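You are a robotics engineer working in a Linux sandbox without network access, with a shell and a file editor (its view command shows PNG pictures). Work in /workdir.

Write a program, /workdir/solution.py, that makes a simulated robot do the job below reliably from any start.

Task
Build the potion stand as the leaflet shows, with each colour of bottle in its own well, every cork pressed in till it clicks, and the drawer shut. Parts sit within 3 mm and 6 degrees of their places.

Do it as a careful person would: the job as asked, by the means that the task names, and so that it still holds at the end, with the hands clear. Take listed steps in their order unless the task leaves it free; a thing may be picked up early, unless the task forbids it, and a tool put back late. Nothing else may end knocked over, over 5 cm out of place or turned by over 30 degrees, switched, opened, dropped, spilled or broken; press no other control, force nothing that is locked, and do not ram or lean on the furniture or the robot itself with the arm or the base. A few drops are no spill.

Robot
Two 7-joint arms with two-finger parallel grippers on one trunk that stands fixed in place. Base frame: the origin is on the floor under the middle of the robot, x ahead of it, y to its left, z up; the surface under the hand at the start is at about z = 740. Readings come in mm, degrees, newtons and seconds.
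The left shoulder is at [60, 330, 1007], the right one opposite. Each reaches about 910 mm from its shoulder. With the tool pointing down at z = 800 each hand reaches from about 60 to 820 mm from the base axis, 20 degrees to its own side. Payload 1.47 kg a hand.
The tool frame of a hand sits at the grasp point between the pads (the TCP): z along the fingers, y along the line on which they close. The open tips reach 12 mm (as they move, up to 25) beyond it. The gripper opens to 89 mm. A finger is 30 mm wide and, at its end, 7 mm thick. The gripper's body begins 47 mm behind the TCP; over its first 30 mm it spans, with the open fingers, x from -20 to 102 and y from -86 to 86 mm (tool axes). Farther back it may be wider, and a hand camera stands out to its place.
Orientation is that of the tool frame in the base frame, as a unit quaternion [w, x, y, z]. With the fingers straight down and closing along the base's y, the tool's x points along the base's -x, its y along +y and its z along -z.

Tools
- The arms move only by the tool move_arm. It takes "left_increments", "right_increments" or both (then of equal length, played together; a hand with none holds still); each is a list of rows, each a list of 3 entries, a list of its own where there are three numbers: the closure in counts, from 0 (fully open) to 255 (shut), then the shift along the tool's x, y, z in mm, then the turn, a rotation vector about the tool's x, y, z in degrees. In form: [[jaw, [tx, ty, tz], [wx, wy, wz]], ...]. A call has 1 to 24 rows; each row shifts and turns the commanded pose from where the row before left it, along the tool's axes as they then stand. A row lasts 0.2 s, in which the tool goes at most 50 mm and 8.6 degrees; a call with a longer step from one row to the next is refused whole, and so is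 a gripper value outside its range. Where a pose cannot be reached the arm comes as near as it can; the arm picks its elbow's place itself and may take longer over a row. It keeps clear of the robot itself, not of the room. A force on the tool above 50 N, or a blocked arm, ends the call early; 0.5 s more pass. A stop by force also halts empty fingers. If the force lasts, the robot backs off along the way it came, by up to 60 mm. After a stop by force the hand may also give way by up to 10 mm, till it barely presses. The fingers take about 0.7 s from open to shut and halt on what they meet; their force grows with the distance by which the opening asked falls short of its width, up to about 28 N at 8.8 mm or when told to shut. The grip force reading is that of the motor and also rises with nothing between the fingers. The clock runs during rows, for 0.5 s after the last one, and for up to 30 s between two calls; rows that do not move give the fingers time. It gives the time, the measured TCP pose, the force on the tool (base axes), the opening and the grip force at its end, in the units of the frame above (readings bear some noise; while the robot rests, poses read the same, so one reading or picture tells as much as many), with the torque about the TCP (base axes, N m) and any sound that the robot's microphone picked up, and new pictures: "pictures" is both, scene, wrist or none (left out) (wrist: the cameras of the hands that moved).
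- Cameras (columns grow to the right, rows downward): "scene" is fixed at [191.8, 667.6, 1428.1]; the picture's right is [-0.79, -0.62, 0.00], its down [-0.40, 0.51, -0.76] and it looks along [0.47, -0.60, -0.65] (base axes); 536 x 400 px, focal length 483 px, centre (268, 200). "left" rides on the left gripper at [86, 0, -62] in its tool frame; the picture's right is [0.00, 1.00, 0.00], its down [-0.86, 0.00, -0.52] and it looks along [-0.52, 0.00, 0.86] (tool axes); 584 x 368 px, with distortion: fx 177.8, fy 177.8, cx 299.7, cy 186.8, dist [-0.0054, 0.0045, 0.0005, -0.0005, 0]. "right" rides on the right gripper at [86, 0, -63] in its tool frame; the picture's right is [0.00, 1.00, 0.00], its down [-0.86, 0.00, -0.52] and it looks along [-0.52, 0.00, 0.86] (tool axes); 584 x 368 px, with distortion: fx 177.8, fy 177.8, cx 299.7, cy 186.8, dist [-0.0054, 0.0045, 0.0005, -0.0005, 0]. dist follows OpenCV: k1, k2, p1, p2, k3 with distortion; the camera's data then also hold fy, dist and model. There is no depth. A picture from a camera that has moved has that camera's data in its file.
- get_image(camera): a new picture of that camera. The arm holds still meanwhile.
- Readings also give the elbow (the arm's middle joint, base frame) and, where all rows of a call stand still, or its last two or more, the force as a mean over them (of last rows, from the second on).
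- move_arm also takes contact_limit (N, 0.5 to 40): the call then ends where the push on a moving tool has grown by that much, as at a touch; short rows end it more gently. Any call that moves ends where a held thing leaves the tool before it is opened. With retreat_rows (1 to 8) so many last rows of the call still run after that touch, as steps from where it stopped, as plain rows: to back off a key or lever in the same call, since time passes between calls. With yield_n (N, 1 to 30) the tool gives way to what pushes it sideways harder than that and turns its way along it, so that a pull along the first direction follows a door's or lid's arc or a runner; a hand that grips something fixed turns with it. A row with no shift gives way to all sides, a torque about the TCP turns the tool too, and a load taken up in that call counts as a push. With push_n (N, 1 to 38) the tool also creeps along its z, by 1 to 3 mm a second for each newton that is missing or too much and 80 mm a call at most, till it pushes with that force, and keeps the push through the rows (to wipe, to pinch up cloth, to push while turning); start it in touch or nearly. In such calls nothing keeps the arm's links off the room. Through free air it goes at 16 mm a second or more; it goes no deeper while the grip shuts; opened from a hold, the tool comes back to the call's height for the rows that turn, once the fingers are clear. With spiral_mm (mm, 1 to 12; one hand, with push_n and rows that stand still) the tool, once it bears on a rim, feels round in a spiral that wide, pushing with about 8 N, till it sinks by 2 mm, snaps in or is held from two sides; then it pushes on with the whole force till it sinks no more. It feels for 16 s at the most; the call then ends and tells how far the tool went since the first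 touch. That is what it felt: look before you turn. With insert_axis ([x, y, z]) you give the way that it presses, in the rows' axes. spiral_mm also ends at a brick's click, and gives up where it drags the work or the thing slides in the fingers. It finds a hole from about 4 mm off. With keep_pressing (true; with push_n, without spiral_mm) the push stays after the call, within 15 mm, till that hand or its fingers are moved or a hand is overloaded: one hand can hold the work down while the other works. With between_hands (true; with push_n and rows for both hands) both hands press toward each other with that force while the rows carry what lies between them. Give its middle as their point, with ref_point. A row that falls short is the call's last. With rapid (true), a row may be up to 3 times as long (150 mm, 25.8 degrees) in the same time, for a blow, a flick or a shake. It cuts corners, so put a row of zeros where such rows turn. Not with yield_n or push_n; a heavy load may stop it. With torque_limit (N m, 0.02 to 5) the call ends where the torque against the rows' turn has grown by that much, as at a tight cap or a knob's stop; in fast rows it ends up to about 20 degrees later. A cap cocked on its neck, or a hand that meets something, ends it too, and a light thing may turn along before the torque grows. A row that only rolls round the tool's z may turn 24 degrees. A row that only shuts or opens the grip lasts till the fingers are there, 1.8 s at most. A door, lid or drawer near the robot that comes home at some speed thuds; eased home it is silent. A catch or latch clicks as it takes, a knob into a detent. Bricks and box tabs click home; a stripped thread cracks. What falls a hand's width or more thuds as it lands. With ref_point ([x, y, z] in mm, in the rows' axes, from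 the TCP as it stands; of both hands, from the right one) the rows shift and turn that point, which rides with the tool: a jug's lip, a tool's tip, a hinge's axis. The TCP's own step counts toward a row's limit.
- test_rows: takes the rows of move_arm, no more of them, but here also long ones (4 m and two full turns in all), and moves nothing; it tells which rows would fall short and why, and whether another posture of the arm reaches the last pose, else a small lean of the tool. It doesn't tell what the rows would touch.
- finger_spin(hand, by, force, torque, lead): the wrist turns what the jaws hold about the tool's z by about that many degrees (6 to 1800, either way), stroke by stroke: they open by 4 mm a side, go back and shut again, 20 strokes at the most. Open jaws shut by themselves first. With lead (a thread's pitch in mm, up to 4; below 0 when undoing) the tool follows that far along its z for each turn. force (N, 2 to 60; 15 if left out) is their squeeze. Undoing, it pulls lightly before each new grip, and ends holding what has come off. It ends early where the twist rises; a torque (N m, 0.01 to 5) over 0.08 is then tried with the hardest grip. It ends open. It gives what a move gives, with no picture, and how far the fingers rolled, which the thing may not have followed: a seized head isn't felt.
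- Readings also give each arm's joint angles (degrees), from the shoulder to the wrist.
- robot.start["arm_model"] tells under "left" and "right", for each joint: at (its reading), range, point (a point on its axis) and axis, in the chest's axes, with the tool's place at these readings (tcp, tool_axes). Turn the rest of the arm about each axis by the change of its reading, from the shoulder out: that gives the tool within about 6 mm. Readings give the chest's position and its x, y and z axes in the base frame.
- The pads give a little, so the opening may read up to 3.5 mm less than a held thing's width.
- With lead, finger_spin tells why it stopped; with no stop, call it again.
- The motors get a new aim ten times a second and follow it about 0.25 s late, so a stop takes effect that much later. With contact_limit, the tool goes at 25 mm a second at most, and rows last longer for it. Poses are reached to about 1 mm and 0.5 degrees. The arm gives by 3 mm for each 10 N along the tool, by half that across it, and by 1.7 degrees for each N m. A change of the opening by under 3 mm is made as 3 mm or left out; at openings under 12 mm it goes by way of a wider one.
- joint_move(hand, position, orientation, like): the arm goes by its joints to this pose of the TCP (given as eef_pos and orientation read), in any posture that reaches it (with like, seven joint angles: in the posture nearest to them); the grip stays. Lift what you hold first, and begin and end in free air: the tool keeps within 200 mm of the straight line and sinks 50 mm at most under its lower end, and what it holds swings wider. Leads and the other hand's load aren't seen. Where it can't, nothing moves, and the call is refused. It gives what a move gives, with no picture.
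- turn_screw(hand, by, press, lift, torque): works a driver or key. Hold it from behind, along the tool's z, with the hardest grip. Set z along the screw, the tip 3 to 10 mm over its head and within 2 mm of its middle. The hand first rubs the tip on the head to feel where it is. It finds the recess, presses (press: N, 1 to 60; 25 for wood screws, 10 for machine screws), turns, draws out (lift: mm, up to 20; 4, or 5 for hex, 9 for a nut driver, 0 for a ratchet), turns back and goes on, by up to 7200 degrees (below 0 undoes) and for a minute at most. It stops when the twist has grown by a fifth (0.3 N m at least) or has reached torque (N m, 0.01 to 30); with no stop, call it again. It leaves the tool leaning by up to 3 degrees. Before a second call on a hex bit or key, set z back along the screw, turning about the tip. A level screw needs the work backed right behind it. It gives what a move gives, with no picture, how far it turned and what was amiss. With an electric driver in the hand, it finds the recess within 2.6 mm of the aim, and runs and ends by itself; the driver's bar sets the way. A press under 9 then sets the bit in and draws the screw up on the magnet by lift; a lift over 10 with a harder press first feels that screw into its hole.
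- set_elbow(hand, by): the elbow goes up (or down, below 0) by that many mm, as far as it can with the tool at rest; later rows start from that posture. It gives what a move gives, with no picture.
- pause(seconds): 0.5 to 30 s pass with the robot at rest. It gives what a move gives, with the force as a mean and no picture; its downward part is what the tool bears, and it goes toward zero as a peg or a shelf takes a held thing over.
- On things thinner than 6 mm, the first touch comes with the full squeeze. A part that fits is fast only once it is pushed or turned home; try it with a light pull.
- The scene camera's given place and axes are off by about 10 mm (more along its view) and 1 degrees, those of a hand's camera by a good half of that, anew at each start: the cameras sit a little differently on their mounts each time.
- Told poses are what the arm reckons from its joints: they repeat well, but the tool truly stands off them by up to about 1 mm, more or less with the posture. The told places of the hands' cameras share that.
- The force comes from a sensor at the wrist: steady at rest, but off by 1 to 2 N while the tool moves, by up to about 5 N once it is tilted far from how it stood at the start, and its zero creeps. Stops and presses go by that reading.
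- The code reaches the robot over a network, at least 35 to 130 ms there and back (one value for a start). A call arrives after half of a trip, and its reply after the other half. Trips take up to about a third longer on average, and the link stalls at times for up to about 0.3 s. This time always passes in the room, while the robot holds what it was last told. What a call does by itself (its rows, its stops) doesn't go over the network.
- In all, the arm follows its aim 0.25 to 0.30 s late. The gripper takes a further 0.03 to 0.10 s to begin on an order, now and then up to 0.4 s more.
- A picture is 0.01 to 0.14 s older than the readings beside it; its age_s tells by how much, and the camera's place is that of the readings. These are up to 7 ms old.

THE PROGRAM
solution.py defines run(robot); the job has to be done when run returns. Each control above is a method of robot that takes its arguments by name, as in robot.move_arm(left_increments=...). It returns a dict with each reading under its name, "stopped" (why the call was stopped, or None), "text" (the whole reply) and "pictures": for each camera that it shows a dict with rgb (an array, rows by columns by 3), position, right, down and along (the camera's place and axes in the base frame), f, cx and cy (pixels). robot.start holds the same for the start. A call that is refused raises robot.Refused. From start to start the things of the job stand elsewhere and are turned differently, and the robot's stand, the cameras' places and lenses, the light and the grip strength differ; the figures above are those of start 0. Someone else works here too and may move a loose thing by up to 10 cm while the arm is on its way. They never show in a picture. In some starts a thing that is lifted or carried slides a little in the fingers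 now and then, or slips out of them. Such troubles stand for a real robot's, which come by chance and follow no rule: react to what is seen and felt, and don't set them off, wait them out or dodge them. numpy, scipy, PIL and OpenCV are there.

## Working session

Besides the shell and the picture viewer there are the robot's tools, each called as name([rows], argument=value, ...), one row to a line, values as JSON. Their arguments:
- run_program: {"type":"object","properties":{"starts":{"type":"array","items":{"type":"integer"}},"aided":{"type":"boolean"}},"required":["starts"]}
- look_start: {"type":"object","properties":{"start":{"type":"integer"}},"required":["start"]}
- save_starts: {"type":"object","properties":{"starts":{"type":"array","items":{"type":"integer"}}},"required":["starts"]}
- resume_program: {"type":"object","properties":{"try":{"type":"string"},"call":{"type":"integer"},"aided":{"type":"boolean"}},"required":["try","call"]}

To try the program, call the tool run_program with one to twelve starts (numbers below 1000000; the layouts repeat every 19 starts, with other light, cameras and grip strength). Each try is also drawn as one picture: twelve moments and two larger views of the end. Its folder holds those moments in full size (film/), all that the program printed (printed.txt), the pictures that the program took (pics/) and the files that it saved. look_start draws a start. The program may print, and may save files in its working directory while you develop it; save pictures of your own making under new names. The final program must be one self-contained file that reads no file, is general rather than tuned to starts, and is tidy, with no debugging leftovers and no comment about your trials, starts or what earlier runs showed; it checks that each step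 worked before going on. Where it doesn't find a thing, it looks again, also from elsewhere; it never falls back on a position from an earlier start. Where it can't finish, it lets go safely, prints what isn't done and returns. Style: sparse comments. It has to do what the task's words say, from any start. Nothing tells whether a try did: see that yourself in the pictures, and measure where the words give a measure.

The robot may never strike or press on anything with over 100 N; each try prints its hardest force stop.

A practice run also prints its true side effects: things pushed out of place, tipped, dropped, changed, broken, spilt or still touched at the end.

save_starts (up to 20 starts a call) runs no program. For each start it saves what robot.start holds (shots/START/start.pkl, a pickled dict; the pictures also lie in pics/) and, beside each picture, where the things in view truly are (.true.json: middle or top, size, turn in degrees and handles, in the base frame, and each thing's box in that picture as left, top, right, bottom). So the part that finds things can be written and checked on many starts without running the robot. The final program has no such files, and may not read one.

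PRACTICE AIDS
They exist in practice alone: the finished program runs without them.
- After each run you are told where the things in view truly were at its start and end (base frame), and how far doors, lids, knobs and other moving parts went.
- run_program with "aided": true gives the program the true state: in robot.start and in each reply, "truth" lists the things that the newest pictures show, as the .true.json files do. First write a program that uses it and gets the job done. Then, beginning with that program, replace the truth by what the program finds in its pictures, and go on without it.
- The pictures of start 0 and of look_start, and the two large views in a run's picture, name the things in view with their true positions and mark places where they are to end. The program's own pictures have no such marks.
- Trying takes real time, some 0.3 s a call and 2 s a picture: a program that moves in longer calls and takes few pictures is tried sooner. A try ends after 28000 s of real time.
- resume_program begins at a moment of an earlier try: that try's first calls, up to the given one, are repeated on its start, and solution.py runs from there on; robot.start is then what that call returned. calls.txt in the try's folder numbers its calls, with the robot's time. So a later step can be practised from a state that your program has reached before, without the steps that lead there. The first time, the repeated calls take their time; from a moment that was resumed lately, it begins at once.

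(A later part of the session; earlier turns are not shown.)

```bash
cd /workdir && cat src/50_hand.py src/60_world.py
```

```text
# ---------------------------------------------------------------- the hands

class Trouble(Exception):
    """A step didn't work; it may be tried again."""


class Dropped(Trouble):
    pass


class Hand:
    def __init__(self, robot, side):
        self.robot, self.side, self.chain = robot, side, Chain(robot.start, side)
        self.mount = Unknown([7, 7, 7, 0.7, 0.7, 0.7])
        self.jaw, self.load, self.grip, self.width = 0, None, None, 0.0
        self.white, self.failures, self.clicks = None, [], 0
        self.read(robot.start)
        self.aimed, self.picture = self.pose, robot.start["pictures"][side]
        self.camera = inv(self.pose) @ camera_pose(self.picture)

    def read(self, reply):
        w, x, y, z = reply[self.side + "_orientation"]
        self.pose = frame(reply[self.side + "_eef_pos"], Rotation.from_quat([x, y, z, w]).as_matrix())
        self.q = np.array(reply[self.side + "_joint angles"], float)
        self.force = np.array(reply[self.side + "_wrist_force"], float)
        self.opening = reply[self.side + "_opening"]
        self.stopped = reply["stopped"]
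        self.clicks += any(line.startswith("heard") and ("snap" in line or "click" in line)
                           for line in reply["text"].splitlines())
        self.text = reply["text"]  # DEV
        if self.load:
            if self.opening < max(self.width - 4.5, 0.3 * self.width):
                thing = self.let_go()
                thing.lost = True
                raise Dropped(f"the {thing.name} slipped out of the {self.side} hand")
            self.load.pose = self.pose @ self.grip

    def call(self, tool, **arguments):
        try:
            self.read(getattr(self.robot, tool)(**arguments))
        except self.robot.Refused as refusal:
            raise Trouble(f"{tool} was refused: {refusal}") from None

    def take(self, thing):
        self.load, self.grip, self.width = thing, inv(self.pose) @ thing.pose, self.opening

    def let_go(self):
        thing, self.load = self.load, None
        return thing

    def rows(self, steps, **options):
        rows = [[self.jaw, s[:3].tolist(), s[3:].tolist()] for s in steps]
        self.call("move_arm", **{self.side + "_increments": rows}, **options)

    def line(self, goal, pace=30.0, **options):
        """Straight to a pose; False if something stopped the hand."""
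        start = self.aimed
        distance, angle = gap(start, goal)
        n = int(max(distance / pace, angle / 7)) + 1
        poses = [blend(start, goal, i / n) for i in range(n + 1)]
        steps = [untwist(inv(a) @ b) for a, b in zip(poses, poses[1:])]
        for i in range(0, n, 24):
            self.aimed = poses[min(n, i + 24)]
            self.rows(steps[i:i + 24], **options)
            if self.stopped:
                way = goal[:3, 3] - start[:3, 3]
                self.aimed = blend(start, goal, (self.pose[:3, 3] - start[:3, 3]) @ way / (way @ way + 1e-9))
                break
        self.aimed = blend(self.aimed, self.pose, 1 if max(gap(self.aimed, self.pose)) > 4 else 0.2)
        return not self.stopped

    def go(self, goal, pace=30.0, **options):
        if not self.line(goal, pace, **options) or max(gap(self.pose, goal)) > 5:
            raise Trouble(f"the {self.side} hand didn't get to its place ({self.stopped or 'out of reach'})")

    def swing(self, goal, q, halvings=4):
        """By the joints; where the arm finds no way, by halves, and the shortest of them straight."""
        x, y, z, w = Rotation.from_matrix(goal[:3, :3]).as_quat().tolist()
        try:
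            self.read(self.robot.joint_move(hand=self.side, position=goal[:3, 3].tolist(), orientation=[w, x, y, z],
                                            like=q.tolist()))
        except self.robot.Refused:
            log("REFUSED", self.side, halvings, self.q, q)
            if not halvings or np.abs(q - self.q).max() < 12:
                return self.go(goal)
            middle = (self.q + q) / 2
            self.swing(self.chain.forward(middle)[0][0], middle, halvings - 1)
            return self.swing(goal, q, halvings - 1)
        self.aimed = self.pose if self.stopped else goal
        if self.stopped:
            raise Trouble(f"the {self.side} arm was stopped on its way ({self.stopped})")
        return self.call("pause", seconds=0.5)

    def press(self, way, most):
        """Pushes ever harder along a way, giving to the sides, till a step after a click; then draws back."""
        R, sunk, idle, clicks = self.aimed[:3, :3], np.zeros(3), self.force, self.clicks
        push, aside = 0.0, np.zeros(3)
        for _ in range(20):
            clicked, step = self.clicks > clicks, way * np.clip((most - push) / 2, 0.6, 3.5) + np.clip(0.2 * aside, -1, 1)
            self.rows([np.r_[step @ R, 0, 0, 0]])
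            push, sunk = (idle - self.force) @ way, sunk + step
            aside = self.force - idle + push * way
            log("press", self.pose[:3, 3] - self.aimed[:3, 3], self.force, self.clicks - clicks)
            if clicked or self.stopped or push > most - 0.5:
                break
        if not self.stopped:
            self.rows([np.r_[-sunk @ R / 8, 0, 0, 0]] * 8)
        self.aimed = self.pose

    def pinches(self, boxes):
        """Whether both pads bear on these solids."""
        pad = patch(span(0, 14), (tip_reach(self.width) - 40, tip_reach(self.width) - 1), 2)[:, (0, 2, 1)]
        inward = np.array([0, max(0.0, self.width / 2 - 1.8), 0])
        return all(point_gaps(carry(self.pose, pad + k * inward), boxes).min() < 0 for k in (-1, 1))

    def open(self, opening):
        jaw = int(np.clip(round((88.9 - opening) / 0.3505), 0, 255)) if opening else 255
        if jaw != self.jaw:
            self.jaw = jaw
            self.rows([np.zeros(6)])

    def boxes(self, opening=None, narrowest=None):
        return joined(finger_boxes(self.opening if opening is None else opening, narrowest), grown(WRIST, 3))

    def loaded(self):
        return joined(self.boxes(), *([placed(self.load.shape.boxes, self.grip)] if self.load else []))

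    def links(self, q):
        """Centres and radii of balls that cover the arm, for rows of joint angles."""
        _, P, axes = self.chain.forward(q)
        balls = [(P[:, 0] + (P[:, 2] - P[:, 0]) * t, 75) for t in (0.4, 0.7, 1)]
        balls += [(P[:, 3] + (P[:, 4] - P[:, 3]) * t, 85 - 25 * t) for t in np.linspace(0, 1, 6)]
        balls += [(P[:, 4] + axes[:, 5] * k, 55) for k in (-45, 45)]
        return np.stack([c for c, _ in balls], 1), np.array([r for _, r in balls])

    def solid(self, q=None):
        """The whole arm as boxes in the base frame."""
        centres, radii = self.links(self.q if q is None else q)
        balls = [box(*[span(v, 0.8 * r) for v in c]) for c, r in zip(centres[0], radii)]
        return joined(placed(self.boxes(), self.pose if q is None else self.chain.forward(q)[0][0]), *balls)

    def own_blockers(self, pose):
        return placed(joined(grown(finger_boxes(self.opening), 1.2), PALM), pose)


# ---------------------------------------------------------------- the work place, and moving about in it

UP = np.array([0.0, 0.0, 1.0])
LIFTS = ((0, 0, 0), (0, 0, 50), (0, 0, 110), (-70, 0, 60), (-40, 0, 180), (-110, 0, 250))


def moved(T, by):
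    return frame(by) @ T


def patch(x, y, step, z=0.0):
    """A level grid of points."""
    lines = [np.linspace(a, b, int((b - a) / step) + 1) for a, b in (x, y)]
    return np.stack(np.meshgrid(*lines, [z], indexing="ij"), -1).reshape(-1, 3)


class Thing:
    """A part; its seat is its pose in the finished stand, where it mates with its hosts over some depth."""

    def __init__(self, name, shape, tint=None, seat=np.eye(4), hosts=(), depth=0.0):
        self.name, self.shape, self.tint = name, shape, tint
        self.seat, self.hosts, self.depth = seat, hosts, depth
        self.pose, self.lost, self.placed, self.done, self.tries = None, True, False, False, 0

    def boxes(self):
        return placed(self.shape.boxes, self.pose)


class World:
    def __init__(self, robot):
        self.robot = robot
        self.left, self.right = self.hands = Hand(robot, "left"), Hand(robot, "right")
        self.board = Thing("board", BOARD)
        self.things = [self.board]

    def other(self, hand):
        return self.right if hand is self.left else self.left

    def height(self, p):
        """The height of the mat or the table under a point."""
        x, y, _ = carry(inv(self.board.pose), p)
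        (x0, x1), (y0, y1) = MAT_SPAN
        return self.board.pose[2, 3] - (0 if x0 < x < x1 and y0 < y < y1 else MAT_THICKNESS)

    def solids(self, ignore=()):
        return joined(*[t.boxes() for t in self.things if not t.lost and t not in ignore])

    def obstacles(self, ignore=()):
        ground = joined(box(*MAT_SPAN, (-50, 0)), box(span(0, 1500), span(0, 1500), (-300, -MAT_THICKNESS)))
        feet = [box(span(x, 72), span(y, 72), (z - 300, z + 70)) for x, y, z in (h.chain.points[0] for h in self.hands)]
        return joined(self.solids(ignore), placed(ground, self.board.pose), *feet)

    @staticmethod
    def clearance(hand, q, boxes, obstacles, poses=None):
        """The least gap between obstacles and an arm that carries these boxes through rows of joint angles."""
        poses = hand.chain.forward(q)[0] if poses is None else poses
        centres, radii = hand.links(q)
        arm = (point_gaps(centres[:, 4:].reshape(-1, 3), obstacles).min(1).reshape(len(centres), -1) - radii[4:]).min()
        return min(arm - 8, box_gap(joined(*[placed(boxes, T) for T in poses]), obstacles))

    @staticmethod
    def straight(hand, q, start, goal, boxes, obstacles, margin):
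        """The joint angles at the end of a straight move, or None if it is blocked or out of reach."""
        distance, angle = gap(start, goal)
        poses = np.array([blend(start, goal, t) for t in np.linspace(0, 1, int(max(distance / 12, angle / 5)) + 2)])
        Q, ok = hand.chain.solve(poses, np.tile(q, (len(poses), 1)), margin=4)
        smooth = ok.all() and np.abs(np.diff(Q, axis=0)).max() < 14 and hand.chain.strain(Q).max() < 6
        return Q[-1] if smooth and World.clearance(hand, Q, boxes, obstacles, poses) >= margin else None

    @staticmethod
    def swings(hand, q0, q1):
        """A move by the joints, cut into legs in which the tool goes fairly straight."""
        Q = np.linspace(q0, q1, 25)
        poses = hand.chain.forward(Q)[0]
        for n in (1, 2, 3, 4, 6):
            legs = [poses[i:i + 24 // n + 1, :3, 3] for i in range(0, 24, 24 // n)]
            if all(np.linalg.norm(p - np.linspace(p[0], p[-1], len(p)), axis=1).max() < 130
                   and p[:, 2].min() > min(p[0, 2], p[-1, 2]) - 25 for p in legs):
                break
        return list(zip(poses, Q))[24 // n::24 // n]

    def roam(self, hand, ends, boxes, obstacles):
        """Joint angles from one end to the other, through two random trees; None if these don't meet."""
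        rng = np.random.default_rng(0)
        rooms = np.array([self.clearance(hand, q, boxes, obstacles) - 1 for q in ends])

        def reach(a, b):
            for Q in np.linspace(a, b, 3 * int(np.abs(b - a).max() / 7 + 1) + 1)[1:].reshape(-1, 3, 7):
                wanted = min(18, (rooms + 0.5 * np.abs(Q[:, None] - ends).max(2).min(0)).min())
                if self.clearance(hand, Q, boxes, obstacles) < wanted:
                    break
                a = Q[-1]
            return a

        trees = [[[q]] for q in ends]
        for k in range(300):
            target = ends[0] + rng.random() * (ends[1] - ends[0]) + rng.normal(size=7) * (30, 25, 12, 20, 35, 35, 40)
            target = np.clip(target, hand.chain.low + 12, hand.chain.high - 12)
            for tree in trees[::1 if k % 2 else -1]:
                branch = min(tree, key=lambda b: np.linalg.norm(b[-1] - target))
                target = reach(branch[-1], target)
                tree.append(branch + [target])
            rest, path = trees[0][-1] + trees[1][-1][::-1], [ends[0]]
            if np.allclose(trees[0][-1][-1], trees[1][-1][-1]):
                while len(rest) > 1:
                    rest = rest[next((i for i in range(len(rest) - 1, 1, -1) if np.allclose(reach(rest[0], rest[i]), rest[i])), 1):]
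                    path.append(rest[0])
                return path
        return None

    def route(self, hand, goal, q, roaming=True):
        """Legs to a pose, or None; straight ones have no joint angles."""
        boxes = hand.loaded()
        obstacles = joined(self.obstacles([hand.load]), grown(self.other(hand).solid(), 4))
        ends = [(hand.pose, hand.q), (goal, q)]
        margins = [min(4, self.clearance(hand, at, boxes, obstacles, [T]) - 0.5) for T, at in ends]
        if margins[1] < -4:
            return None
        if gap(hand.pose, goal)[0] < 150 and np.abs(q - hand.q).max() < 30:
            if self.straight(hand, hand.q, hand.pose, goal, boxes, obstacles, min(margins)) is not None:
                return [(goal, None)]

        @cache
        def raised(end, lift):
            T, at = ends[end]
            return self.straight(hand, at, T, moved(T, lift), boxes, obstacles, margins[end]) if any(lift) else at

        def legs(a, path, b):
            middle = [leg for p, r in zip(path, path[1:]) for leg in self.swings(hand, p, r)][:-1]
            return [(moved(hand.pose, a), None)] * any(a) + middle + [(moved(goal, b), path[-1])] + [(goal, None)] * any(b)

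        wary = joined(obstacles, box(span(0, 900), span(0, 900), (-50, 32), self.board.pose))
        for a, b in sorted(product(LIFTS, LIFTS), key=lambda p: np.abs(p).sum()):
            p, r = raised(0, a), raised(1, b)
            if p is not None and r is not None:
                if self.clearance(hand, np.linspace(p, r, int(np.abs(r - p).max() / 3) + 2), boxes, wary) >= 18:
                    return legs(a, [p, r], b)
        a, b = (LIFTS[raised(end, LIFTS[1]) is not None] for end in (0, 1))
        stops = np.array([raised(0, a), raised(1, b)])
        path = roaming and self.roam(hand, stops, boxes, wary if self.clearance(hand, stops, boxes, wary) > 4 else obstacles)
        log("roam", hand.side, roaming, path and len(path))
        return legs(a, path, b) if path else None

    def travel(self, hand, goal, q, may_park=True):
        legs = self.route(hand, goal, q, not may_park)
        for movers in ([self.other(hand)], [hand, self.other(hand)]) if may_park else ():
            if legs is None:
                self.park(*movers)
                legs = self.route(hand, goal, q)
        if legs is None:
            raise Trouble(f"no clear way for the {hand.side} hand")
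        for pose, at in legs:
            hand.go(pose) if at is None else hand.swing(pose, at)

    def make_room(self, hand, q):
        """Parks the other arm if it is near this one at any of these rows of joint angles."""
        other = self.other(hand)
        if self.clearance(hand, np.array(q), hand.loaded(), other.solid()) < 12:
            self.park(other)

    def park(self, *hands):
        """Takes hands to their own sides, out of each other's way, if there is a way."""
        for hand in hands:
            x, y, z = hand.chain.points[0]
            place = shift(x + 170, y * 1.7, z + 80)
            options = [(place @ aim(a), q) for a in range(0, 360, 45) for q in hand.chain.postures(place @ aim(a))[:1]]
            if gap(hand.pose, place)[0] > 10:
                pose, q = min(options, key=lambda o: hand.chain.strain(o[1]) + np.abs(o[1] - hand.q).max() / 200)
                with suppress(Trouble):
                    self.travel(hand, pose, q, may_park=False)

    def lens(self, hand, pose, other_q=None):
        blockers = joined(hand.own_blockers(pose), self.other(hand).solid(other_q))
        return Lens(hand.picture, pose @ hand.camera, hand.mount, blockers)

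    def look(self, hand):
        picture = self.robot.get_image(camera=hand.side)["pictures"][hand.side]
        view = View(picture, hand.mount, joined(hand.own_blockers(hand.pose), grown(self.other(hand).solid(), 1)))
        P = carry(self.board.pose, patch((-190, 110), span(0, 350), 20))
        u, v = np.rint(view.project(P[view.shows(P + UP, self.solids())])).astype(int).T
        if hand.white is None or len(u) > 150:
            hand.white = np.median(view.image[v, u] if len(u) > 20 else view.image.reshape(-1, 3), 0)
        view.white = hand.white
        return view

    def reachable(self, hand, pose, margin=20.0, obstacles=None):
        """Joint angles for an empty hand at a pose, clear of everything; else None."""
        obstacles = self.obstacles() if obstacles is None else obstacles
        if box_gap(placed(hand.boxes(), pose), obstacles) >= margin:
            for q in hand.chain.postures(pose)[:3]:
                if hand.chain.strain(q) < 4 and self.clearance(hand, q, hand.boxes(), obstacles) >= margin:
                    return q
        return None

    @staticmethod
    def viewpoints(hand, point, obstacles, margin):
        """Poses within reach from which a hand's camera has a point in the free part of its picture."""
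        poses = [frame(point) @ aim(heading, slope) @ spin("z", roll) @ shift(z=-distance) @ spin("y", aside)
                 @ frame(-hand.camera[:3, 3]) for heading, slope, roll, distance, aside in
                 product(range(0, 360, 24), (35, 55, 72), (0, 90, 180, 270), (140, 185, 250), (0, 22))]
        return [T for T in poses if 280 < np.linalg.norm(carry(T, (0, 0, -279)) - hand.chain.points[0]) < 690
                and T[2, 2] < -0.2 and box_gap(placed(hand.boxes(), T), obstacles, margin) >= margin]

    def survey(self, points, times=2.0):
        """Yields views from above till each of these points on the table has been seen well enough."""
        low, high = points.min(0), points.max(0)
        places = patch((low[0] - 40, high[0]), (low[1], high[1]), 75, self.board.pose[2, 3])
        options = []
        for hand, p, height, swung in product(self.hands, places, (150, 215), (-60, 0, 60)):
            x, y, _ = p - hand.chain.points[0]
            pose = frame(p + height * UP) @ aim(np.degrees(np.arctan2(y, x)) + swung, -8)
            across = -p[1] * np.sign(hand.chain.points[0, 1])
            if 280 < np.hypot(x, y) < 720 and across < 110 and box_gap(placed(hand.boxes(), pose), self.solids()) > 20:
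                lens = Lens(hand.picture, pose @ hand.camera, hand.mount, hand.own_blockers(pose))
                eye = lens.pose[:3, 3]
                near = np.clip((400 - np.linalg.norm(points - eye, axis=1)) / 160, 0, 1)
                near[near > 0] *= lens.shows(points[near > 0] + 8 * UP, self.solids(), 12)
                options.append((hand, pose, eye, near))
        need, hand = np.full(len(points), times), None

        def gain(option):
            return np.minimum(option[3], need).mean() * (1 if option[0] is hand else 0.6)

        while options and need.mean() > 0.03 * times:
            options.sort(key=gain)
            if gain(options[-1]) < 0.012:
                break
            mover, pose, eye, near = options.pop()
            q = self.reachable(mover, pose)
            if q is not None:
                if hand not in (None, mover):
                    self.park(hand)
                hand = mover
                with suppress(Trouble):
                    self.travel(hand, pose, q)
                    need = np.maximum(need - near, 0)
                    options = [o for o in options if np.linalg.norm(o[2] - eye) > 70]
                    yield self.look(hand)
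```

```bash
cd /workdir && cat src/70_find.py src/75_plan.py
```

```text
# ---------------------------------------------------------------- finding things

FIXED = [1e-3] * 6
ON_END, OVER, FLAT = spin("y", 90), spin("x", 180), spin("x", 90)
RESTS = {BOTTLE: [np.eye(4), ON_END], CORK: [ON_END, OVER, np.eye(4)], DRAWER: [np.eye(4), OVER, ON_END],
         SIDE: [FLAT, inv(FLAT)], SIGN: [ON_END, inv(ON_END)], BASE: [np.eye(4)],
         LOWER_SHELF: [np.eye(4), OVER, ON_END, inv(ON_END)], UPPER_SHELF: [np.eye(4), OVER, ON_END, inv(ON_END)]}


def sweep(views, shape, seeds, half, step, others=joined(), most=200):
    """Slides each seed pose over a level grid; the best pose of each with its score, best first."""
    line = np.arange(-half, half + 0.1, step)
    grid = np.array([(x, y, 0) for x in line for y in line])
    found = []
    for seed in seeds:
        score, total = 0.0, 4.0
        for view in views:
            P, _, normal, _, weight = view.outline(shape, seed, others, most)
            if len(P):
                score, total = score + view.match(P + grid[:, None], normal, weight), total + weight.sum()
        if total > 4:
            found.append((np.max(score) / total, moved(seed, grid[np.argmax(score)])))
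    return sorted(found, key=lambda f: -f[0])


def finger_fit(hand, picture):
    view = View(picture, hand.mount, joined(), (0.05, 0.03))
    return Fit(finger_edges(hand.opening), hand.pose, FIXED, views=[view])


def align_camera(hand, fingers):
    """Where the camera really sits, from the outlines of its own fingers."""
    views = [f.views[0] for f in fingers]
    best = -1.0
    line = np.arange(-21, 22, 3.0)
    grid = np.array(list(product(line, repeat=3)))
    score = 0
    for f, view in zip(fingers, views):
        P, _, normal, _, weight = view.outline(f.shape, f.pose)
        score = score + view.match(P - (grid @ view.told[:3, :3].T)[:, None], normal, weight)
    for start in grid[np.argsort(-score)[:6]]:
        hand.mount.x = np.r_[start, 0, 0, 0]
        Problem(views, fingers, mounts=True).solve((4, 3, 2, 1.5))
        support = np.mean([f.support for f in fingers])
        if support > best:
            best, x = support, hand.mount.x
    hand.mount.x = x
    return best


def find_board(views, table):
    seeds = [shift(x, y, table + MAT_THICKNESS) @ spin("z", a)
             for x, y, a in product(range(330, 800, 80), range(-240, 250, 80), range(-12, 13, 3))]
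    best = None
    for _, seed in sweep(views, BOARD, seeds, 40, 8, most=300)[:6]:
        fit = Fit(BOARD, seed, [8, 8, 4, 0.2, 0.2, 2])
        fit.scatter(views)
        for view in views:
            view.wobble = Unknown([1, 1, 1, 0.6, 0.6, 0.6])
        Problem(views, [fit]).solve((5, 4, 3, 2, 1.5))
        if best is None or fit.support > best.support:
            best = fit
    return best


def likeness(rgb, white, tint):
    """From 0 to 1, how well colours agree with a tint: (red, blue) against green, as logarithms over the mat's."""
    light = np.log((np.maximum(rgb, 0) + 6) / (white + 6))
    chroma, size = light[..., ::2] - light[..., 1:2], np.linalg.norm(tint)
    along = chroma @ unit(tint)
    aside = chroma @ (unit(tint)[::-1] * (1, -1))
    return np.clip(2.5 * along / size - 0.75, 0, 1) * np.exp(-(aside / (0.06 + 0.15 * np.abs(along))) ** 2)


def resting(thing):
    """The ways in which a thing can lie on a level top: frames with their origin under its middle."""
    poses = []
    for R in RESTS[thing.shape]:
        P = corners(placed(thing.shape.boxes, R))
        middle = (P.min(0) + P.max(0)) / 2
        poses.append(shift(-middle[0], -middle[1], -P[:, 2].min()) @ R)
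    return poses


class Search:
    """Finds loose things in a set of views: first by colour, seen from above, then by their edges."""

    STEP = 2.5

    def __init__(self, world, views, centre, half):
        self.world, self.views, self.fits = world, views, {}
        n = int(half / self.STEP)
        self.grid = patch(span(centre[0], n * self.STEP), span(centre[1], n * self.STEP), self.STEP - 1e-6)
        self.grid = self.grid.reshape(2 * n + 1, -1, 3)

    @cache
    def maps(self, z):
        """Each view laid onto a level plane, with the weight that its cells have."""
        P = self.grid.reshape(-1, 3) + z * UP
        out = []
        for view in self.views:
            weight = np.clip((460 - np.linalg.norm(P - view.pose[:3, 3], axis=1)) / 250, 0, 1) ** 2
            near = np.nonzero(weight)[0]
            weight[near] *= view.shows(P[near], grown(self.world.solids(), 1.5))
            uv = np.float32(view.project(P)).reshape(*self.grid.shape[:2], 2)
            top = cv2.remap(view.image, uv, None, cv2.INTER_LINEAR, borderMode=cv2.BORDER_REPLICATE)
            out.append((top, np.float32(weight).reshape(top.shape[:2]), view.white))
        return out

    def spots(self, thing, z, count):
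        """The likeliest places of a thing whose middle is at this height."""
        size = np.sort(np.ptp(corners(thing.shape.boxes), axis=0))[1] / self.STEP
        heat = total = 0.0
        for top, weight, white in self.maps(z):
            like = likeness(top, white, thing.tint)
            if thing.shape is CORK:
                plain = cv2.medianBlur(np.uint8(np.clip(top, 0, 255)), 15)
                odd = np.linalg.norm(np.log((top + 6) / (plain + 6.0)), axis=2)
                like = like * np.clip(odd / 0.4 - 0.15, 0, 1)
            heat = heat + np.sqrt(cv2.GaussianBlur(np.float32(like * (weight > 0)), (0, 0), size / 3)) * weight
            total = total + weight
        heat = np.float32(heat / (total + 0.1))
        if thing.shape is CORK:
            heat -= 0.7 * np.maximum(*[cv2.morphologyEx(heat, cv2.MORPH_OPEN, np.ones(k)) for k in ((1, 19), (19, 1))])
        peaks = np.argwhere((heat == cv2.dilate(heat, np.ones((int(size) | 1,) * 2))) & (heat > 0.2))
        spots = sorted([(heat[i, j], self.grid[i, j]) for i, j in peaks], key=lambda s: -s[0])
        return [s for s in spots if point_gaps(s[1][None] + z * UP, self.world.solids([thing])).min() > 1][:count]

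    def fit(self, thing, p, rests):
        """The best fit of a thing that rests near a point."""
        others = grown(self.world.solids([thing]), 1)
        views = [v for v in self.views if v.shows(p[None] + 10 * UP, others, 8)[0]]
        views = sorted(views, key=lambda v: np.linalg.norm(v.pose[:3, 3] - p))[:4]
        size = np.ptp(corners(thing.shape.boxes), axis=0).max()
        seeds = []
        for rest in rests:
            round_ = thing.shape in (BOTTLE, CORK) and abs(rest[2, 2]) > 0.9
            seeds += [frame(p) @ spin("z", a) @ rest for a in ([0] if round_ else range(0, 360, 20 if size < 50 else 8))]

        def fitted(seed):
            fit = Fit(thing.shape, seed, [3, 3, 2, 4, 4, 10], views=views)
            Problem(views, [fit], others, steady=True).solve()
            return fit

        seeds = sweep(views, thing.shape, seeds, 2 + size / 3, 1.5 + size / 80, others)
        best = max([fitted(seed) for _, seed in seeds[:5]], key=lambda f: f.support, default=None)
        if best and thing.shape is DRAWER:
            best = max([fitted(best.pose), fitted(best.pose @ spin("z", 180))], key=lambda f: f.support)
        return best

    def find(self, thing):
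        """Gives a thing its pose if it is there; says whether it was."""
        best, merit = None, 0.0
        for heat, p in self.spots(thing, self.world.board.pose[2, 3] + 4.5, 12):
            if heat > merit:
                key = thing.shape, *p
                if key not in self.fits:
                    self.fits[key] = self.fit(thing, p + self.world.height(p) * UP, resting(thing))
                fit = self.fits[key]
                if (fit and fit.support > 0.48 and fit.seen > 30 and heat * fit.support > merit
                        and box_gap(placed(thing.shape.boxes, fit.pose), self.world.solids([thing])) > -2.5):
                    best, merit = fit, heat * fit.support
        if best:
            thing.pose, thing.lost = best.pose, False
            log("found", thing.name, best.pose[:3, 3], best.pose[:3, 2], best.support, merit)
        return best is not None


# ---------------------------------------------------------------- choosing grips

class Grip:
    """A way to hold a part: the fingertips' frame in the part's, the width there, and how little it is liked."""

    def __init__(self, tips, width, cost, seats):
        self.pose, self.width, self.cost, self.seats = tips @ shift(z=-tip_reach(width)), width, cost, seats


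def grips(point, heading, pitch, width, cost=0.0, seats=True, swivel=0):
    """A grip, with the camera to either side. Those that can't seat a part serve to set it down elsewhere."""
    tips = shift(*point) @ aim(heading, pitch)
    return [Grip(tips @ spin("z", swivel + a), width, cost, seats) for a in (0, 180)]


def cork_grips(pitch, cost):
    """The finger's corner stays just off the top that the cork lies on, and its end crosses the head's underside."""
    x = min(0.0, 5.6 - 15 * np.cos(np.radians(pitch))) if pitch > 25 else 0.0
    return grips((x, 0, 1.0 + x * np.tan(np.radians(pitch))), 0, pitch, 14.6, cost)


SHELF_GRIPS = [g for pitch in (0, -15, 15, -30, 30) for g in grips((0, 0, 1.5), 90, pitch, 38.2, abs(pitch) / 30)]
GRIPS = {
    SIDE: grips((6, 0, 54.5), 0, 25, 5.7) + grips((10, 0, 52), 0, 40, 5.7, 0.5) + grips((12, 0, 52), 0, 55, 5.7, 1),
    LOWER_SHELF: SHELF_GRIPS,
    UPPER_SHELF: SHELF_GRIPS,
    SIGN: [g for y, pitch in product((0, -20, 20), range(-60, 61, 12))
           for g in grips((0, y, 16), 90, pitch, 3, abs(pitch) / 50 + abs(y) / 40)],
    DRAWER: [g for y, pitch in product((-27, 27), (0, -15, 15)) for g in grips((-21, y, 14), 90, pitch, 3.8, abs(pitch) / 30)],
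    BOTTLE: [g for pitch, cost in ((0, 0.2), (20, 0), (45, 0.3), (60, 0.8))
             for g in grips((0, 0, 18 + pitch / 25), 0, pitch, 23.2, cost)] + grips((9, 0, 24), 0, 90, 23.2, 2),
    CORK: [g for pitch, cost in ((0, 0), (20, 0), (35, 0.4), (45, 0), (60, 0.3)) for g in cork_grips(pitch, cost)]
    + grips((5.6, 0, 16.5), 0, 90, 14.6, 2.0)
    + grips((-8, 0, 11), 0, 180, 14.6, 1.0, seats=False) + grips((5.6, 0, 6), 0, 90, 14.6, seats=False)
    + [g for y in (-9, 9) for g in grips((5.6, y, 2.15), 0, 90, 20.7, 1.0, seats=False, swivel=90)],
}
PUSHES = {
    DRAWER: [g for a in (20, 35, 50) for g in
             grips(carry(shift(-36.7, 0, 16.2) @ aim(0, a), (15, 0, 0)), 0, a, 0, abs(a - 35) / 30)],
    CORK: [g for a in (0, 12, 24, 36) for g in
           grips(carry(shift(z=12.5) @ aim(0, a), (-14.5 * (a > 0), 0, 0)), 0, a, 0, a / 20)],
}
ROUND = (BOTTLE, CORK)


def alike(shape, pose):
    """The poses in which a part is the same as in this one, as far as a grip can use them."""
    if shape in ROUND and abs(pose[2, 2]) < 0.7:
        axis = unit(pose[:3, 2] * (1, 1, abs(pose[2, 2]) > 0.1))
        y = unit(np.cross(UP, axis))
        return [frame(pose[:3, 3], np.c_[np.cross(y, axis), y, axis])]
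    step = 20 if shape in ROUND else 180 if shape in (LOWER_SHELF, UPPER_SHELF) else 360
    return [pose @ spin("z", a) for a in range(0, 360, step)]


class Stance:
    """A hand on a part at some place: the loaded hand comes or goes along way, the open one along its fingers."""

    def __init__(self, hand, grip, at, way, obstacles, spares, rises=(0,)):
        self.hand, self.grip, self.at, self.way, self.obstacles = hand, grip, at, way, obstacles
        self.cost = np.inf
        reach = np.linalg.norm(carry(at @ grip.pose, (0, 0, -279)) - hand.chain.points[0])
        for rise, spare in product(rises, spares) if 200 < reach < 735 else ():
            self.pose, self.opening = moved(at @ grip.pose, rise * UP), grip.width + spare
            self.room = box_gap(placed(hand.boxes(self.opening, grip.width), self.pose), obstacles, 8)
            if self.room > 0.9:
                self.off = self.pose @ shift(z=-45)
                self.cost = grip.cost / 2 + abs(reach - 480) / 250 + 0.5 / self.room + 4 / spare + rise / 3
                self.cost += 1.5 * sum(max(gap(self.pose, T)) < 25 for T in hand.failures)
                break

    @cached_property
    def q(self):
        """Joint angles on the part, off it with open fingers, and along the way with the load; or None."""
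        hand, margin = self.hand, min(self.room, 2) - 0.5
        for q in hand.chain.postures(self.pose)[:3]:
            ends = [World.straight(hand, q, self.pose, end, hand.boxes(opening), self.obstacles, margin)
                    for end, opening in ((self.off, self.opening), (moved(self.pose, self.way), self.grip.width))]
            if hand.chain.strain(q) < 3.5 and not any(end is None for end in ends):
                return q, *ends
        return None


def stances(hand, grip, shape, pose, *rest):
    found = [Stance(hand, grip, at, *rest) for at in alike(shape, pose)]
    return sorted([s for s in found if s.cost < np.inf], key=lambda s: s.cost)


def best_stance(options, enough=2):
    """The easiest of the first few stances that the arm can really take, with its cost."""
    able = islice((s for s in options if s.q is not None), enough)
    return min([(s.cost + s.hand.chain.strain(s.q).max() / 2, s) for s in able], key=lambda c: c[0], default=(np.inf, None))


class Transfer:
    """The best hand and grip to take a part from one pose to another; pick is None if there is none."""

    def __init__(self, hands, shape, start, goal, way, before, after, seating=True):
        options = []
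        for hand, grip in product(hands, GRIPS[shape]):
            if (grip.seats or not seating) and box_gap(placed(WRIST, grip.pose), shape.boxes) > 3:
                picks = stances(hand, grip, shape, start, 26 * UP, before, (16, 9, 5), (0, 1, 2.2))
                puts = stances(hand, grip, shape, goal, way, after, (9, 4)) if picks else []
                if puts:
                    options.append((picks[0].cost + puts[0].cost, picks, puts))
        self.pick, self.put, self.cost = None, None, np.inf
        for least, picks, puts in sorted(options, key=lambda o: o[0]):
            if least < self.cost - 0.6:
                cost, pick = best_stance(picks[:8])
                more, put = best_stance(puts[:8] if pick else [])
                if cost + more < self.cost:
                    self.cost, self.pick, self.put = cost + more, pick, put
```

```bash
cd /workdir && sed -n 1,300p src/80_build.py
```

```text
# ---------------------------------------------------------------- the job

WELLS = {"yellow": (14, 20, 78), "pink": (14, -20, 78), "green": (-28, 0, 38), "red": (-28, 36, 38),
         "blue": (-28, -36, 38)}
TINTS = {"yellow": (0.2, -1.05), "pink": (0.62, 0.3), "red": (1.0, -0.06), "green": (-0.58, -0.78),
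         "blue": (-0.27, 0.62)}
WOOD = (0.17, -0.16)
BENCH = np.r_[patch((-260, 110), (-380, 420), 30), patch((130, 200), (220, 420), 30), patch((130, 200), (-380, -220), 30)]

JOINTS = {SIDE: [(-30, 0, -7.5), (32, 0, -7.5)], LOWER_SHELF: [(0, 62, 0), (0, -62, 0)],
          UPPER_SHELF: [(0, 62, 0), (0, -62, 0)], SIGN: [(0, 62, 0), (0, -62, 0)],
          DRAWER: [(23, 58, 16), (23, -58, 16)], BOTTLE: [(0, 0, 0)], CORK: [(0, 0, -8)]}
PLAY = {BASE: (0.5, 0.5, 0.3, 0.05, 0.05, 0.3), SIDE: (0.5, 0.5, 0.3, 0.5, 0.2, 0.4), SIGN: (0.6, 1.5, 0.4, 0.3, 2, 0.4),
        LOWER_SHELF: (0.6, 0.6, 0.3, 0.2, 0.4, 0.4), UPPER_SHELF: (0.6, 0.8, 0.3, 0.2, 0.4, 0.4),
        DRAWER: (1, 0.7, 0.3, 0.2, 0.2, 0.5), BOTTLE: (0.8, 0.9, 0.4, 1.5, 1.5, 0.01), CORK: (1.2, 1.2, 0.7, 1.5, 1.5, 0.01)}


class Builder(World):
    def __init__(self, robot):
        super().__init__(robot)
        self.base = Thing("base", BASE)
        self.sides = [Thing(name, SIDE, (0.27, 0.4), shift(0, y, 0), [self.base], 7.5)
                      for name, y in (("left side", 62), ("right side", -62))]
        self.shelves = [Thing("three-well shelf", LOWER_SHELF, WOOD, shift(-28, 0, 33.5), self.sides, 12),
                        Thing("two-well shelf", UPPER_SHELF, WOOD, shift(14, 0, 73.5), self.sides, 12)]
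        self.sign = Thing("sign", SIGN, WOOD, shift(42.5, 0, 138), self.sides, 22)
        self.drawer = Thing("drawer", DRAWER, (-0.35, -0.35), shift(-26.7, 0, 0), self.sides, 46)
        self.bottles = [Thing(f"{colour} bottle", BOTTLE, TINTS[colour], shift(*p), [self.shelves[p[0] > 0]], 6)
                        for colour, p in WELLS.items()]
        self.corks = [Thing(f"cork of the {b.name}", CORK, (0.27, -0.31), b.seat @ shift(z=45.5), [b], 8.2)
                      for b in self.bottles]
        self.parts = [*self.sides, *self.shelves, self.sign, self.drawer, *self.bottles, *self.corks]
        self.things += [self.base, *self.parts]
        self.base.placed = self.base.done = True
        self.stance = None

    def calibrate(self):
        self.fingers, views = [], []
        for hand in self.hands:
            fingers = [finger_fit(hand, hand.picture)]
            first = View(hand.picture, hand.mount, joined(hand.own_blockers(hand.pose), self.other(hand).solid()))
            for opening in (18, 50):
                hand.open(opening)
                fingers.append(finger_fit(hand, self.robot.get_image(camera=hand.side)["pictures"][hand.side]))
            hand.open(89)
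            align_camera(hand, fingers)
            self.fingers += fingers
            views.append(first)
        self.board.pose, self.board.lost = find_board(views, 740).pose, False
        homes = [(0, 0, BASE_THICKNESS), (30, 135, 7.5), (30, -135, 7.5), (-145, -260, 9), (-70, -260, 9), (80, -255, 0)]
        for thing, home in zip(self.things[1:], homes):
            thing.pose, thing.lost = self.board.pose @ shift(*home), False

    def take_stock(self):
        views = list(self.survey(carry(self.board.pose, BENCH)))
        known = [t for t in self.things if not t.lost]
        fits = [Fit(t.shape, t.pose, [2, 2, 1, 0.3, 0.3, 0.5], views=views) for t in known]
        Problem(views + [f.views[0] for f in self.fingers], fits + self.fingers, mounts=True).solve((4, 3, 2, 1.5, 1.2))
        for t, f in zip(known, fits):
            t.pose, t.lost = f.pose, bool(t in self.parts and f.support < 0.5)
        log("stock", [round(f.support, 2) for f in fits], self.board.pose[:3, 3])
        for group in [t for t in self.parts if t.lost and t not in self.corks], self.corks:
            search = Search(self, views, carry(self.board.pose, (-30, 20, 0)), 430)
            for thing in group:
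                search.find(thing)
        return views

    def target(self, thing):
        """Where a part belongs, going by the parts that take it."""
        R, p = self.base.pose[:3, :3], thing.seat[:3, 3]
        if len(thing.hosts) == 1:
            host = thing.hosts[0]
            return frame(carry(host.pose @ inv(host.seat), p), R)
        mouth = np.array([-25, 0, 16] if thing is self.drawer else [0, 0, thing.depth])
        left, right = (carry(side.pose, p + mouth) for side in thing.hosts)
        y = unit(np.cross(R[:, 2], np.cross(left - right, R[:, 2])))
        R = np.c_[np.cross(y, R[:, 2]), y, R[:, 2]]
        return frame((left + right) / 2 - R @ mouth, R)

    def goal(self, thing):
        """The pose in which a hand lets a part go, and the way by which it comes there."""
        T = self.target(thing)
        if thing is self.drawer:
            return T @ shift(-26.5, 0, 0.9), -32 * T[:3, 0]
        return T @ shift(z=3.5 * (thing.shape is CORK)), (thing.depth + 12) * UP

    def stand(self):
        return [t for t in self.things if t.placed]

    def holder(self, thing):
        return next((h for h in self.hands if h.load is thing), None)

    def loose(self):
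        return [t for t in self.parts if not t.placed and not t.lost]

    # -------------------------------------------------------------- looking

    def seek(self, thing):
        """Looks for a lost part: round its last place first, then all over the bench."""
        bench = carry(self.board.pose, BENCH)
        areas = [] if thing.pose is None else [(thing.pose[:3, 3], 110)]
        for centre, half in areas + [(bench.mean(0), 470)]:
            points = patch(span(centre[0], half), span(centre[1], half), 10 + half / 16, self.board.pose[2, 3])
            points = points[points[:, 0] > bench[:, 0].min() - 30]
            views = []
            for view in self.survey(points, 2.5):
                views.append(view)
                if len(views) in (2, 4, 6) and half < 200 and Search(self, views, centre, half + 30).find(thing):
                    return
            if views and Search(self, views, centre, half + 30).find(thing):
                return
        raise Trouble(f"the {thing.name} isn't to be found")

    def confirm(self, thing, view):
        """Checks in a close view that a loose part is still there, and brings its pose up to date."""
        others = grown(self.solids([thing]), 1)
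        for slack in (1, 4):
            fit = Fit(thing.shape, thing.pose, np.array([1.5 * slack, 1.5 * slack, 0.4, 0.5, 0.5, 3 * slack]))
            if slack > 1:
                fit.scatter([view], others)
            view.wobble = Unknown([0.3, 0.3, 0.3, 0.05, 0.05, 0.05])
            Problem([view], [fit], others).solve()
            log("confirm", fit.support, int(fit.seen), fit.x)
            if fit.support > 0.5 and fit.seen > 10:
                thing.pose = fit.pose
                return
        thing.lost = True
        raise Trouble(f"the {thing.name} isn't where it was")

    def fit_stand(self, views, parts, others):
        """The stand as one rigid body that is level on the mat."""
        shape = compound([(t.shape, t.seat) for t in parts])
        level = shift(*self.base.pose[:2, 3], self.board.pose[2, 3] + BASE_THICKNESS) @ spin("z", yaw_of(self.base.pose))
        tries = []
        for slack in 1, 3, 9:
            fit = Fit(shape, level, [slack, slack, 0.7, 0.1, 0.1, slack / 2])
            for view in views:
                view.wobble = Unknown(np.repeat((0.8, 0.2), 3))
            if slack > 1:
                fit.scatter(views, others)
            Problem(views, [fit], others).solve((4, 3, 2, 1.5, 1.2))
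            tries.append((fit.support - 0.005 * slack, fit, [view.wobble for view in views]))
            if fit.support > 0.65:
                break
        _, fit, wobbles = max(tries, key=lambda t: t[0])
        for view, wobble in zip(views, wobbles):
            view.wobble = wobble
        return fit

    def fit_part(self, views, thing, others):
        """A part near where it is thought to be; in the fingers it may have slid down and turned."""
        hand = self.holder(thing)
        if hand:
            anchor = hand.pose @ shift(z=tip_reach(hand.width) - 8)
            down = -unit(UP - hand.pose[2, 1] * hand.pose[:3, 1])
            fits = [Fit(thing.shape, thing.pose, [1.5, 0.6, 1.5, 1, 3, 1], anchor)]
            fits += [Fit(thing.shape, moved(thing.pose, d * down), [2.5, 0.6, 2.5, 1, 6, 1], anchor) for d in range(0, 26, 5)]
        else:
            free = np.array([1, 0.1, 0, 0, 0, 0.1] if thing is self.drawer else [1.0] * 6)
            fits = [Fit(thing.shape, self.target(thing), 0.1 + slack * free) for slack in (1, 3, 8)]
        for k, fit in enumerate(fits):
            if k:
                fit.scatter(views, others, 4, 200)
            Problem(views, [fit], others, steady=True).solve()
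            if fits[0].support > 0.7:
                break
        log("  part", np.array([100 * f.support for f in fits]).astype(int))
        for fit in fits:
            sunk = (self.target(thing) - fit.pose)[:3, 3] @ unit(self.goal(thing)[1]) > 3.5
            if sunk or (hand and not hand.pinches(placed(thing.shape.boxes, fit.pose))):
                fit.support = 0.0
        return max(fits, key=lambda f: f.support * f.seen / (f.seen + 8) + 0.04 * (f is fits[0])
                   - 0.003 * gap(f.pose, thing.pose)[0])

    def measure(self, thing):
        """Fits the stand part by part, and with it one that is held or was just let go; says if that was seen."""
        views = [self.look(h) for h in self.hands]
        hand, parts = self.holder(thing), [t for t in self.stand() if t is not thing]
        others = grown(self.solids(parts + [thing]), 0.6)
        whole = self.fit_stand(views, parts, joined(others, grown(thing.boxes(), 2)))
        if whole.support < 0.4:
            log("no stand", whole.support, whole.x)
            raise Trouble("the stand isn't where it was")
        for part in parts:
            part.pose = whole.pose @ part.seat
        fit = self.fit_part(views, thing, joined(others, whole.boxes()))
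        fits = [Fit(t.shape, t.pose, PLAY[t.shape], t.pose) for t in parts]
        Problem(views, fits + [fit], others).solve((2, 1.5, 1.2, 1.2))
        log("measure", whole.support, int(whole.seen), fit.support, int(fit.seen), whole.x, untwist(inv(fit.anchor) @ fit.pose @ inv(thing.pose) @ fit.anchor))
        for part, f in zip(parts, fits):
            part.pose = f.pose
        if fit.support < 0.42:
            return False
        thing.pose = fit.pose
        if hand:
            hand.grip = inv(hand.pose) @ thing.pose
        return True

    def watch(self, hand, thing, final=None, afresh=True):
        """Brings a hand's camera to where it best shows a part against its seat.

        If the other hand holds the part, final is that hand's pose at the seat."""
        mate, at = self.other(hand), thing.pose
        pose, obstacles = mate.pose, joined(self.obstacles(), mate.solid())
        hand.open(30)
        if final is not None:
            swept = [placed(mate.boxes(mate.opening + 16, mate.opening), T) for T in (final, final @ shift(z=-45))]
            obstacles = joined(obstacles, *swept)
            pose = moved(final, (self.engagement(thing) + 3) * unit(self.goal(thing)[1]))
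            at = pose @ mate.grip
        fits = [Fit(t.shape, T, [3, 3, 3, 2, 2, 2]) for t, T in [(thing, at)] + [(h, h.pose) for h in thing.hosts]]
        joints = list(zip(carry(at, JOINTS[thing.shape]), fits[1:] * 2))
        weights = np.ones(3) - 0.8 * unit(self.goal(thing)[1]) ** 2 * (final is not None)
        others, own = self.solids([thing, *thing.hosts]), self.lens(mate, pose)
        own.blockers, blockers = mate.own_blockers(pose), placed(mate.boxes(), pose)

        def cost(T):
            lens = self.lens(hand, T)
            lens.blockers = joined(lens.blockers, blockers)
            return 4 * max(0.4, Problem([own, lens], fits, others).doubt(joints, weights))

        best = np.inf, None, None
        if not afresh and self.clearance(hand, hand.q, hand.boxes(), obstacles) > 14:
            best = cost(hand.pose), None, None
        options = self.viewpoints(hand, np.mean([p for p, _ in joints], 0), obstacles, 20)
        options = [(cost(T) + 0.3 + 0.6 * (1 + T[2, 2]), T) for T in options
                   if best[0] > 2.1 and not (afresh and gap(T @ hand.camera, hand.pose @ hand.camera)[0] < 70)]
        for least, T in sorted(options, key=lambda o: o[0]):
            q = self.reachable(hand, T, 20, obstacles) if least < best[0] - 0.1 else None
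            if q is not None and least + hand.chain.strain(q)[0] / 3 < best[0] and self.route(hand, T, q):
                best = least + hand.chain.strain(q)[0] / 3, T, q
        log("watch", best[0], best[2])
        if best[1] is not None:
            self.travel(hand, *best[1:], may_park=False)

    # -------------------------------------------------------------- planning

    def engagement(self, thing):
        """How far the hand carries a part into its seat."""
        return np.linalg.norm(self.goal(thing)[1]) - 12 - 3.5 * (thing.shape is CORK)

    def around_seat(self, thing, ignore=()):
        return self.obstacles([thing, *ignore, *thing.hosts[:thing.shape is CORK]])

    def plan(self, thing, start=None, ignore=()):
        start = thing.pose if start is None else start
        return Transfer(self.hands, thing.shape, start, *self.goal(thing), self.obstacles([thing, *ignore]),
                        self.around_seat(thing, ignore))

    def free_places(self, thing):
        """Poses in which a part can be set down on the mat, away from the rest; the nearest first."""
        porch = box((-150, 75), span(0, 95), (0, 50), self.base.pose)
        solids = joined(self.solids([thing]), porch)
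        radius = np.ptp(corners(thing.shape.boxes), axis=0).max() / 2
        P = carry(self.board.pose, patch((-170, 60), span(0, 320), 20))
        room = point_gaps(P + 3 * UP, solids).min(1) - radius
        cost = np.linalg.norm(P - carry(self.base.pose, (-120, 0, 0)), axis=1) + np.linalg.norm(P - thing.pose[:3, 3], axis=1) / 2
        chosen = []
        for i in np.argsort(cost - 6 * np.minimum(room, 35)):
            if room[i] > 3 and len(chosen) < 6 and all(np.linalg.norm(P[i] - p) > 70 for p in chosen):
                chosen.append(P[i])
        rest = resting(thing)[0]
        if thing.shape is CORK and thing.pose[2, 2] < -0.7:
            rest = shift(z=13.5) @ spin("y", 125)
        return [[frame(p + 0.5 * UP) @ spin("z", a) @ rest for a in range(0, 360, 360 if thing.shape is BOTTLE else 45)]
                for p in chosen]

    def detour(self, thing):
        """A transfer to a place from which the part can be seated; None if there is none."""
        obstacles = self.obstacles([thing])
        for poses in self.free_places(thing):
            options = []
            for pose in poses:
                there = Transfer(self.hands, thing.shape, thing.pose, pose, 30 * UP, obstacles, obstacles, False)
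                if there.pick:
                    options.append((there.cost + min(20, self.plan(thing, pose).cost), there))
            if options:
                return min(options, key=lambda o: o[0])[1]
        return None

    def shut_in(self):
        """A loose part near the stand that no hand could take once the stand is built, if there is one."""
        built = joined(*[placed(t.shape.boxes, self.base.pose @ t.seat) for t in self.parts if t.shape is not CORK])
        for thing in self.loose():
            if thing.shape in ROUND and np.linalg.norm(thing.pose[:3, 3] - self.base.pose[:3, 3]) < 170:
                obstacles = joined(self.obstacles(self.loose()), built)
                if not any(s.q is not None for hand, grip in product(self.hands, GRIPS[thing.shape]) for s in
                           stances(hand, grip, thing.shape, thing.pose, 26 * UP, obstacles, (16, 9), (0, 1))[:3]):
                    yield thing

    def in_the_way(self, thing):
        """Loose parts that lie on the way to a part's seat."""
        goal, way = self.goal(thing)
        path = joined(*[placed(thing.shape.boxes, moved(goal, way * t)) for t in (0, 0.5, 1)])
        return [t for t in self.loose() if t is not thing and box_gap(t.boxes(), path) < 4]

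    # -------------------------------------------------------------- handling
```

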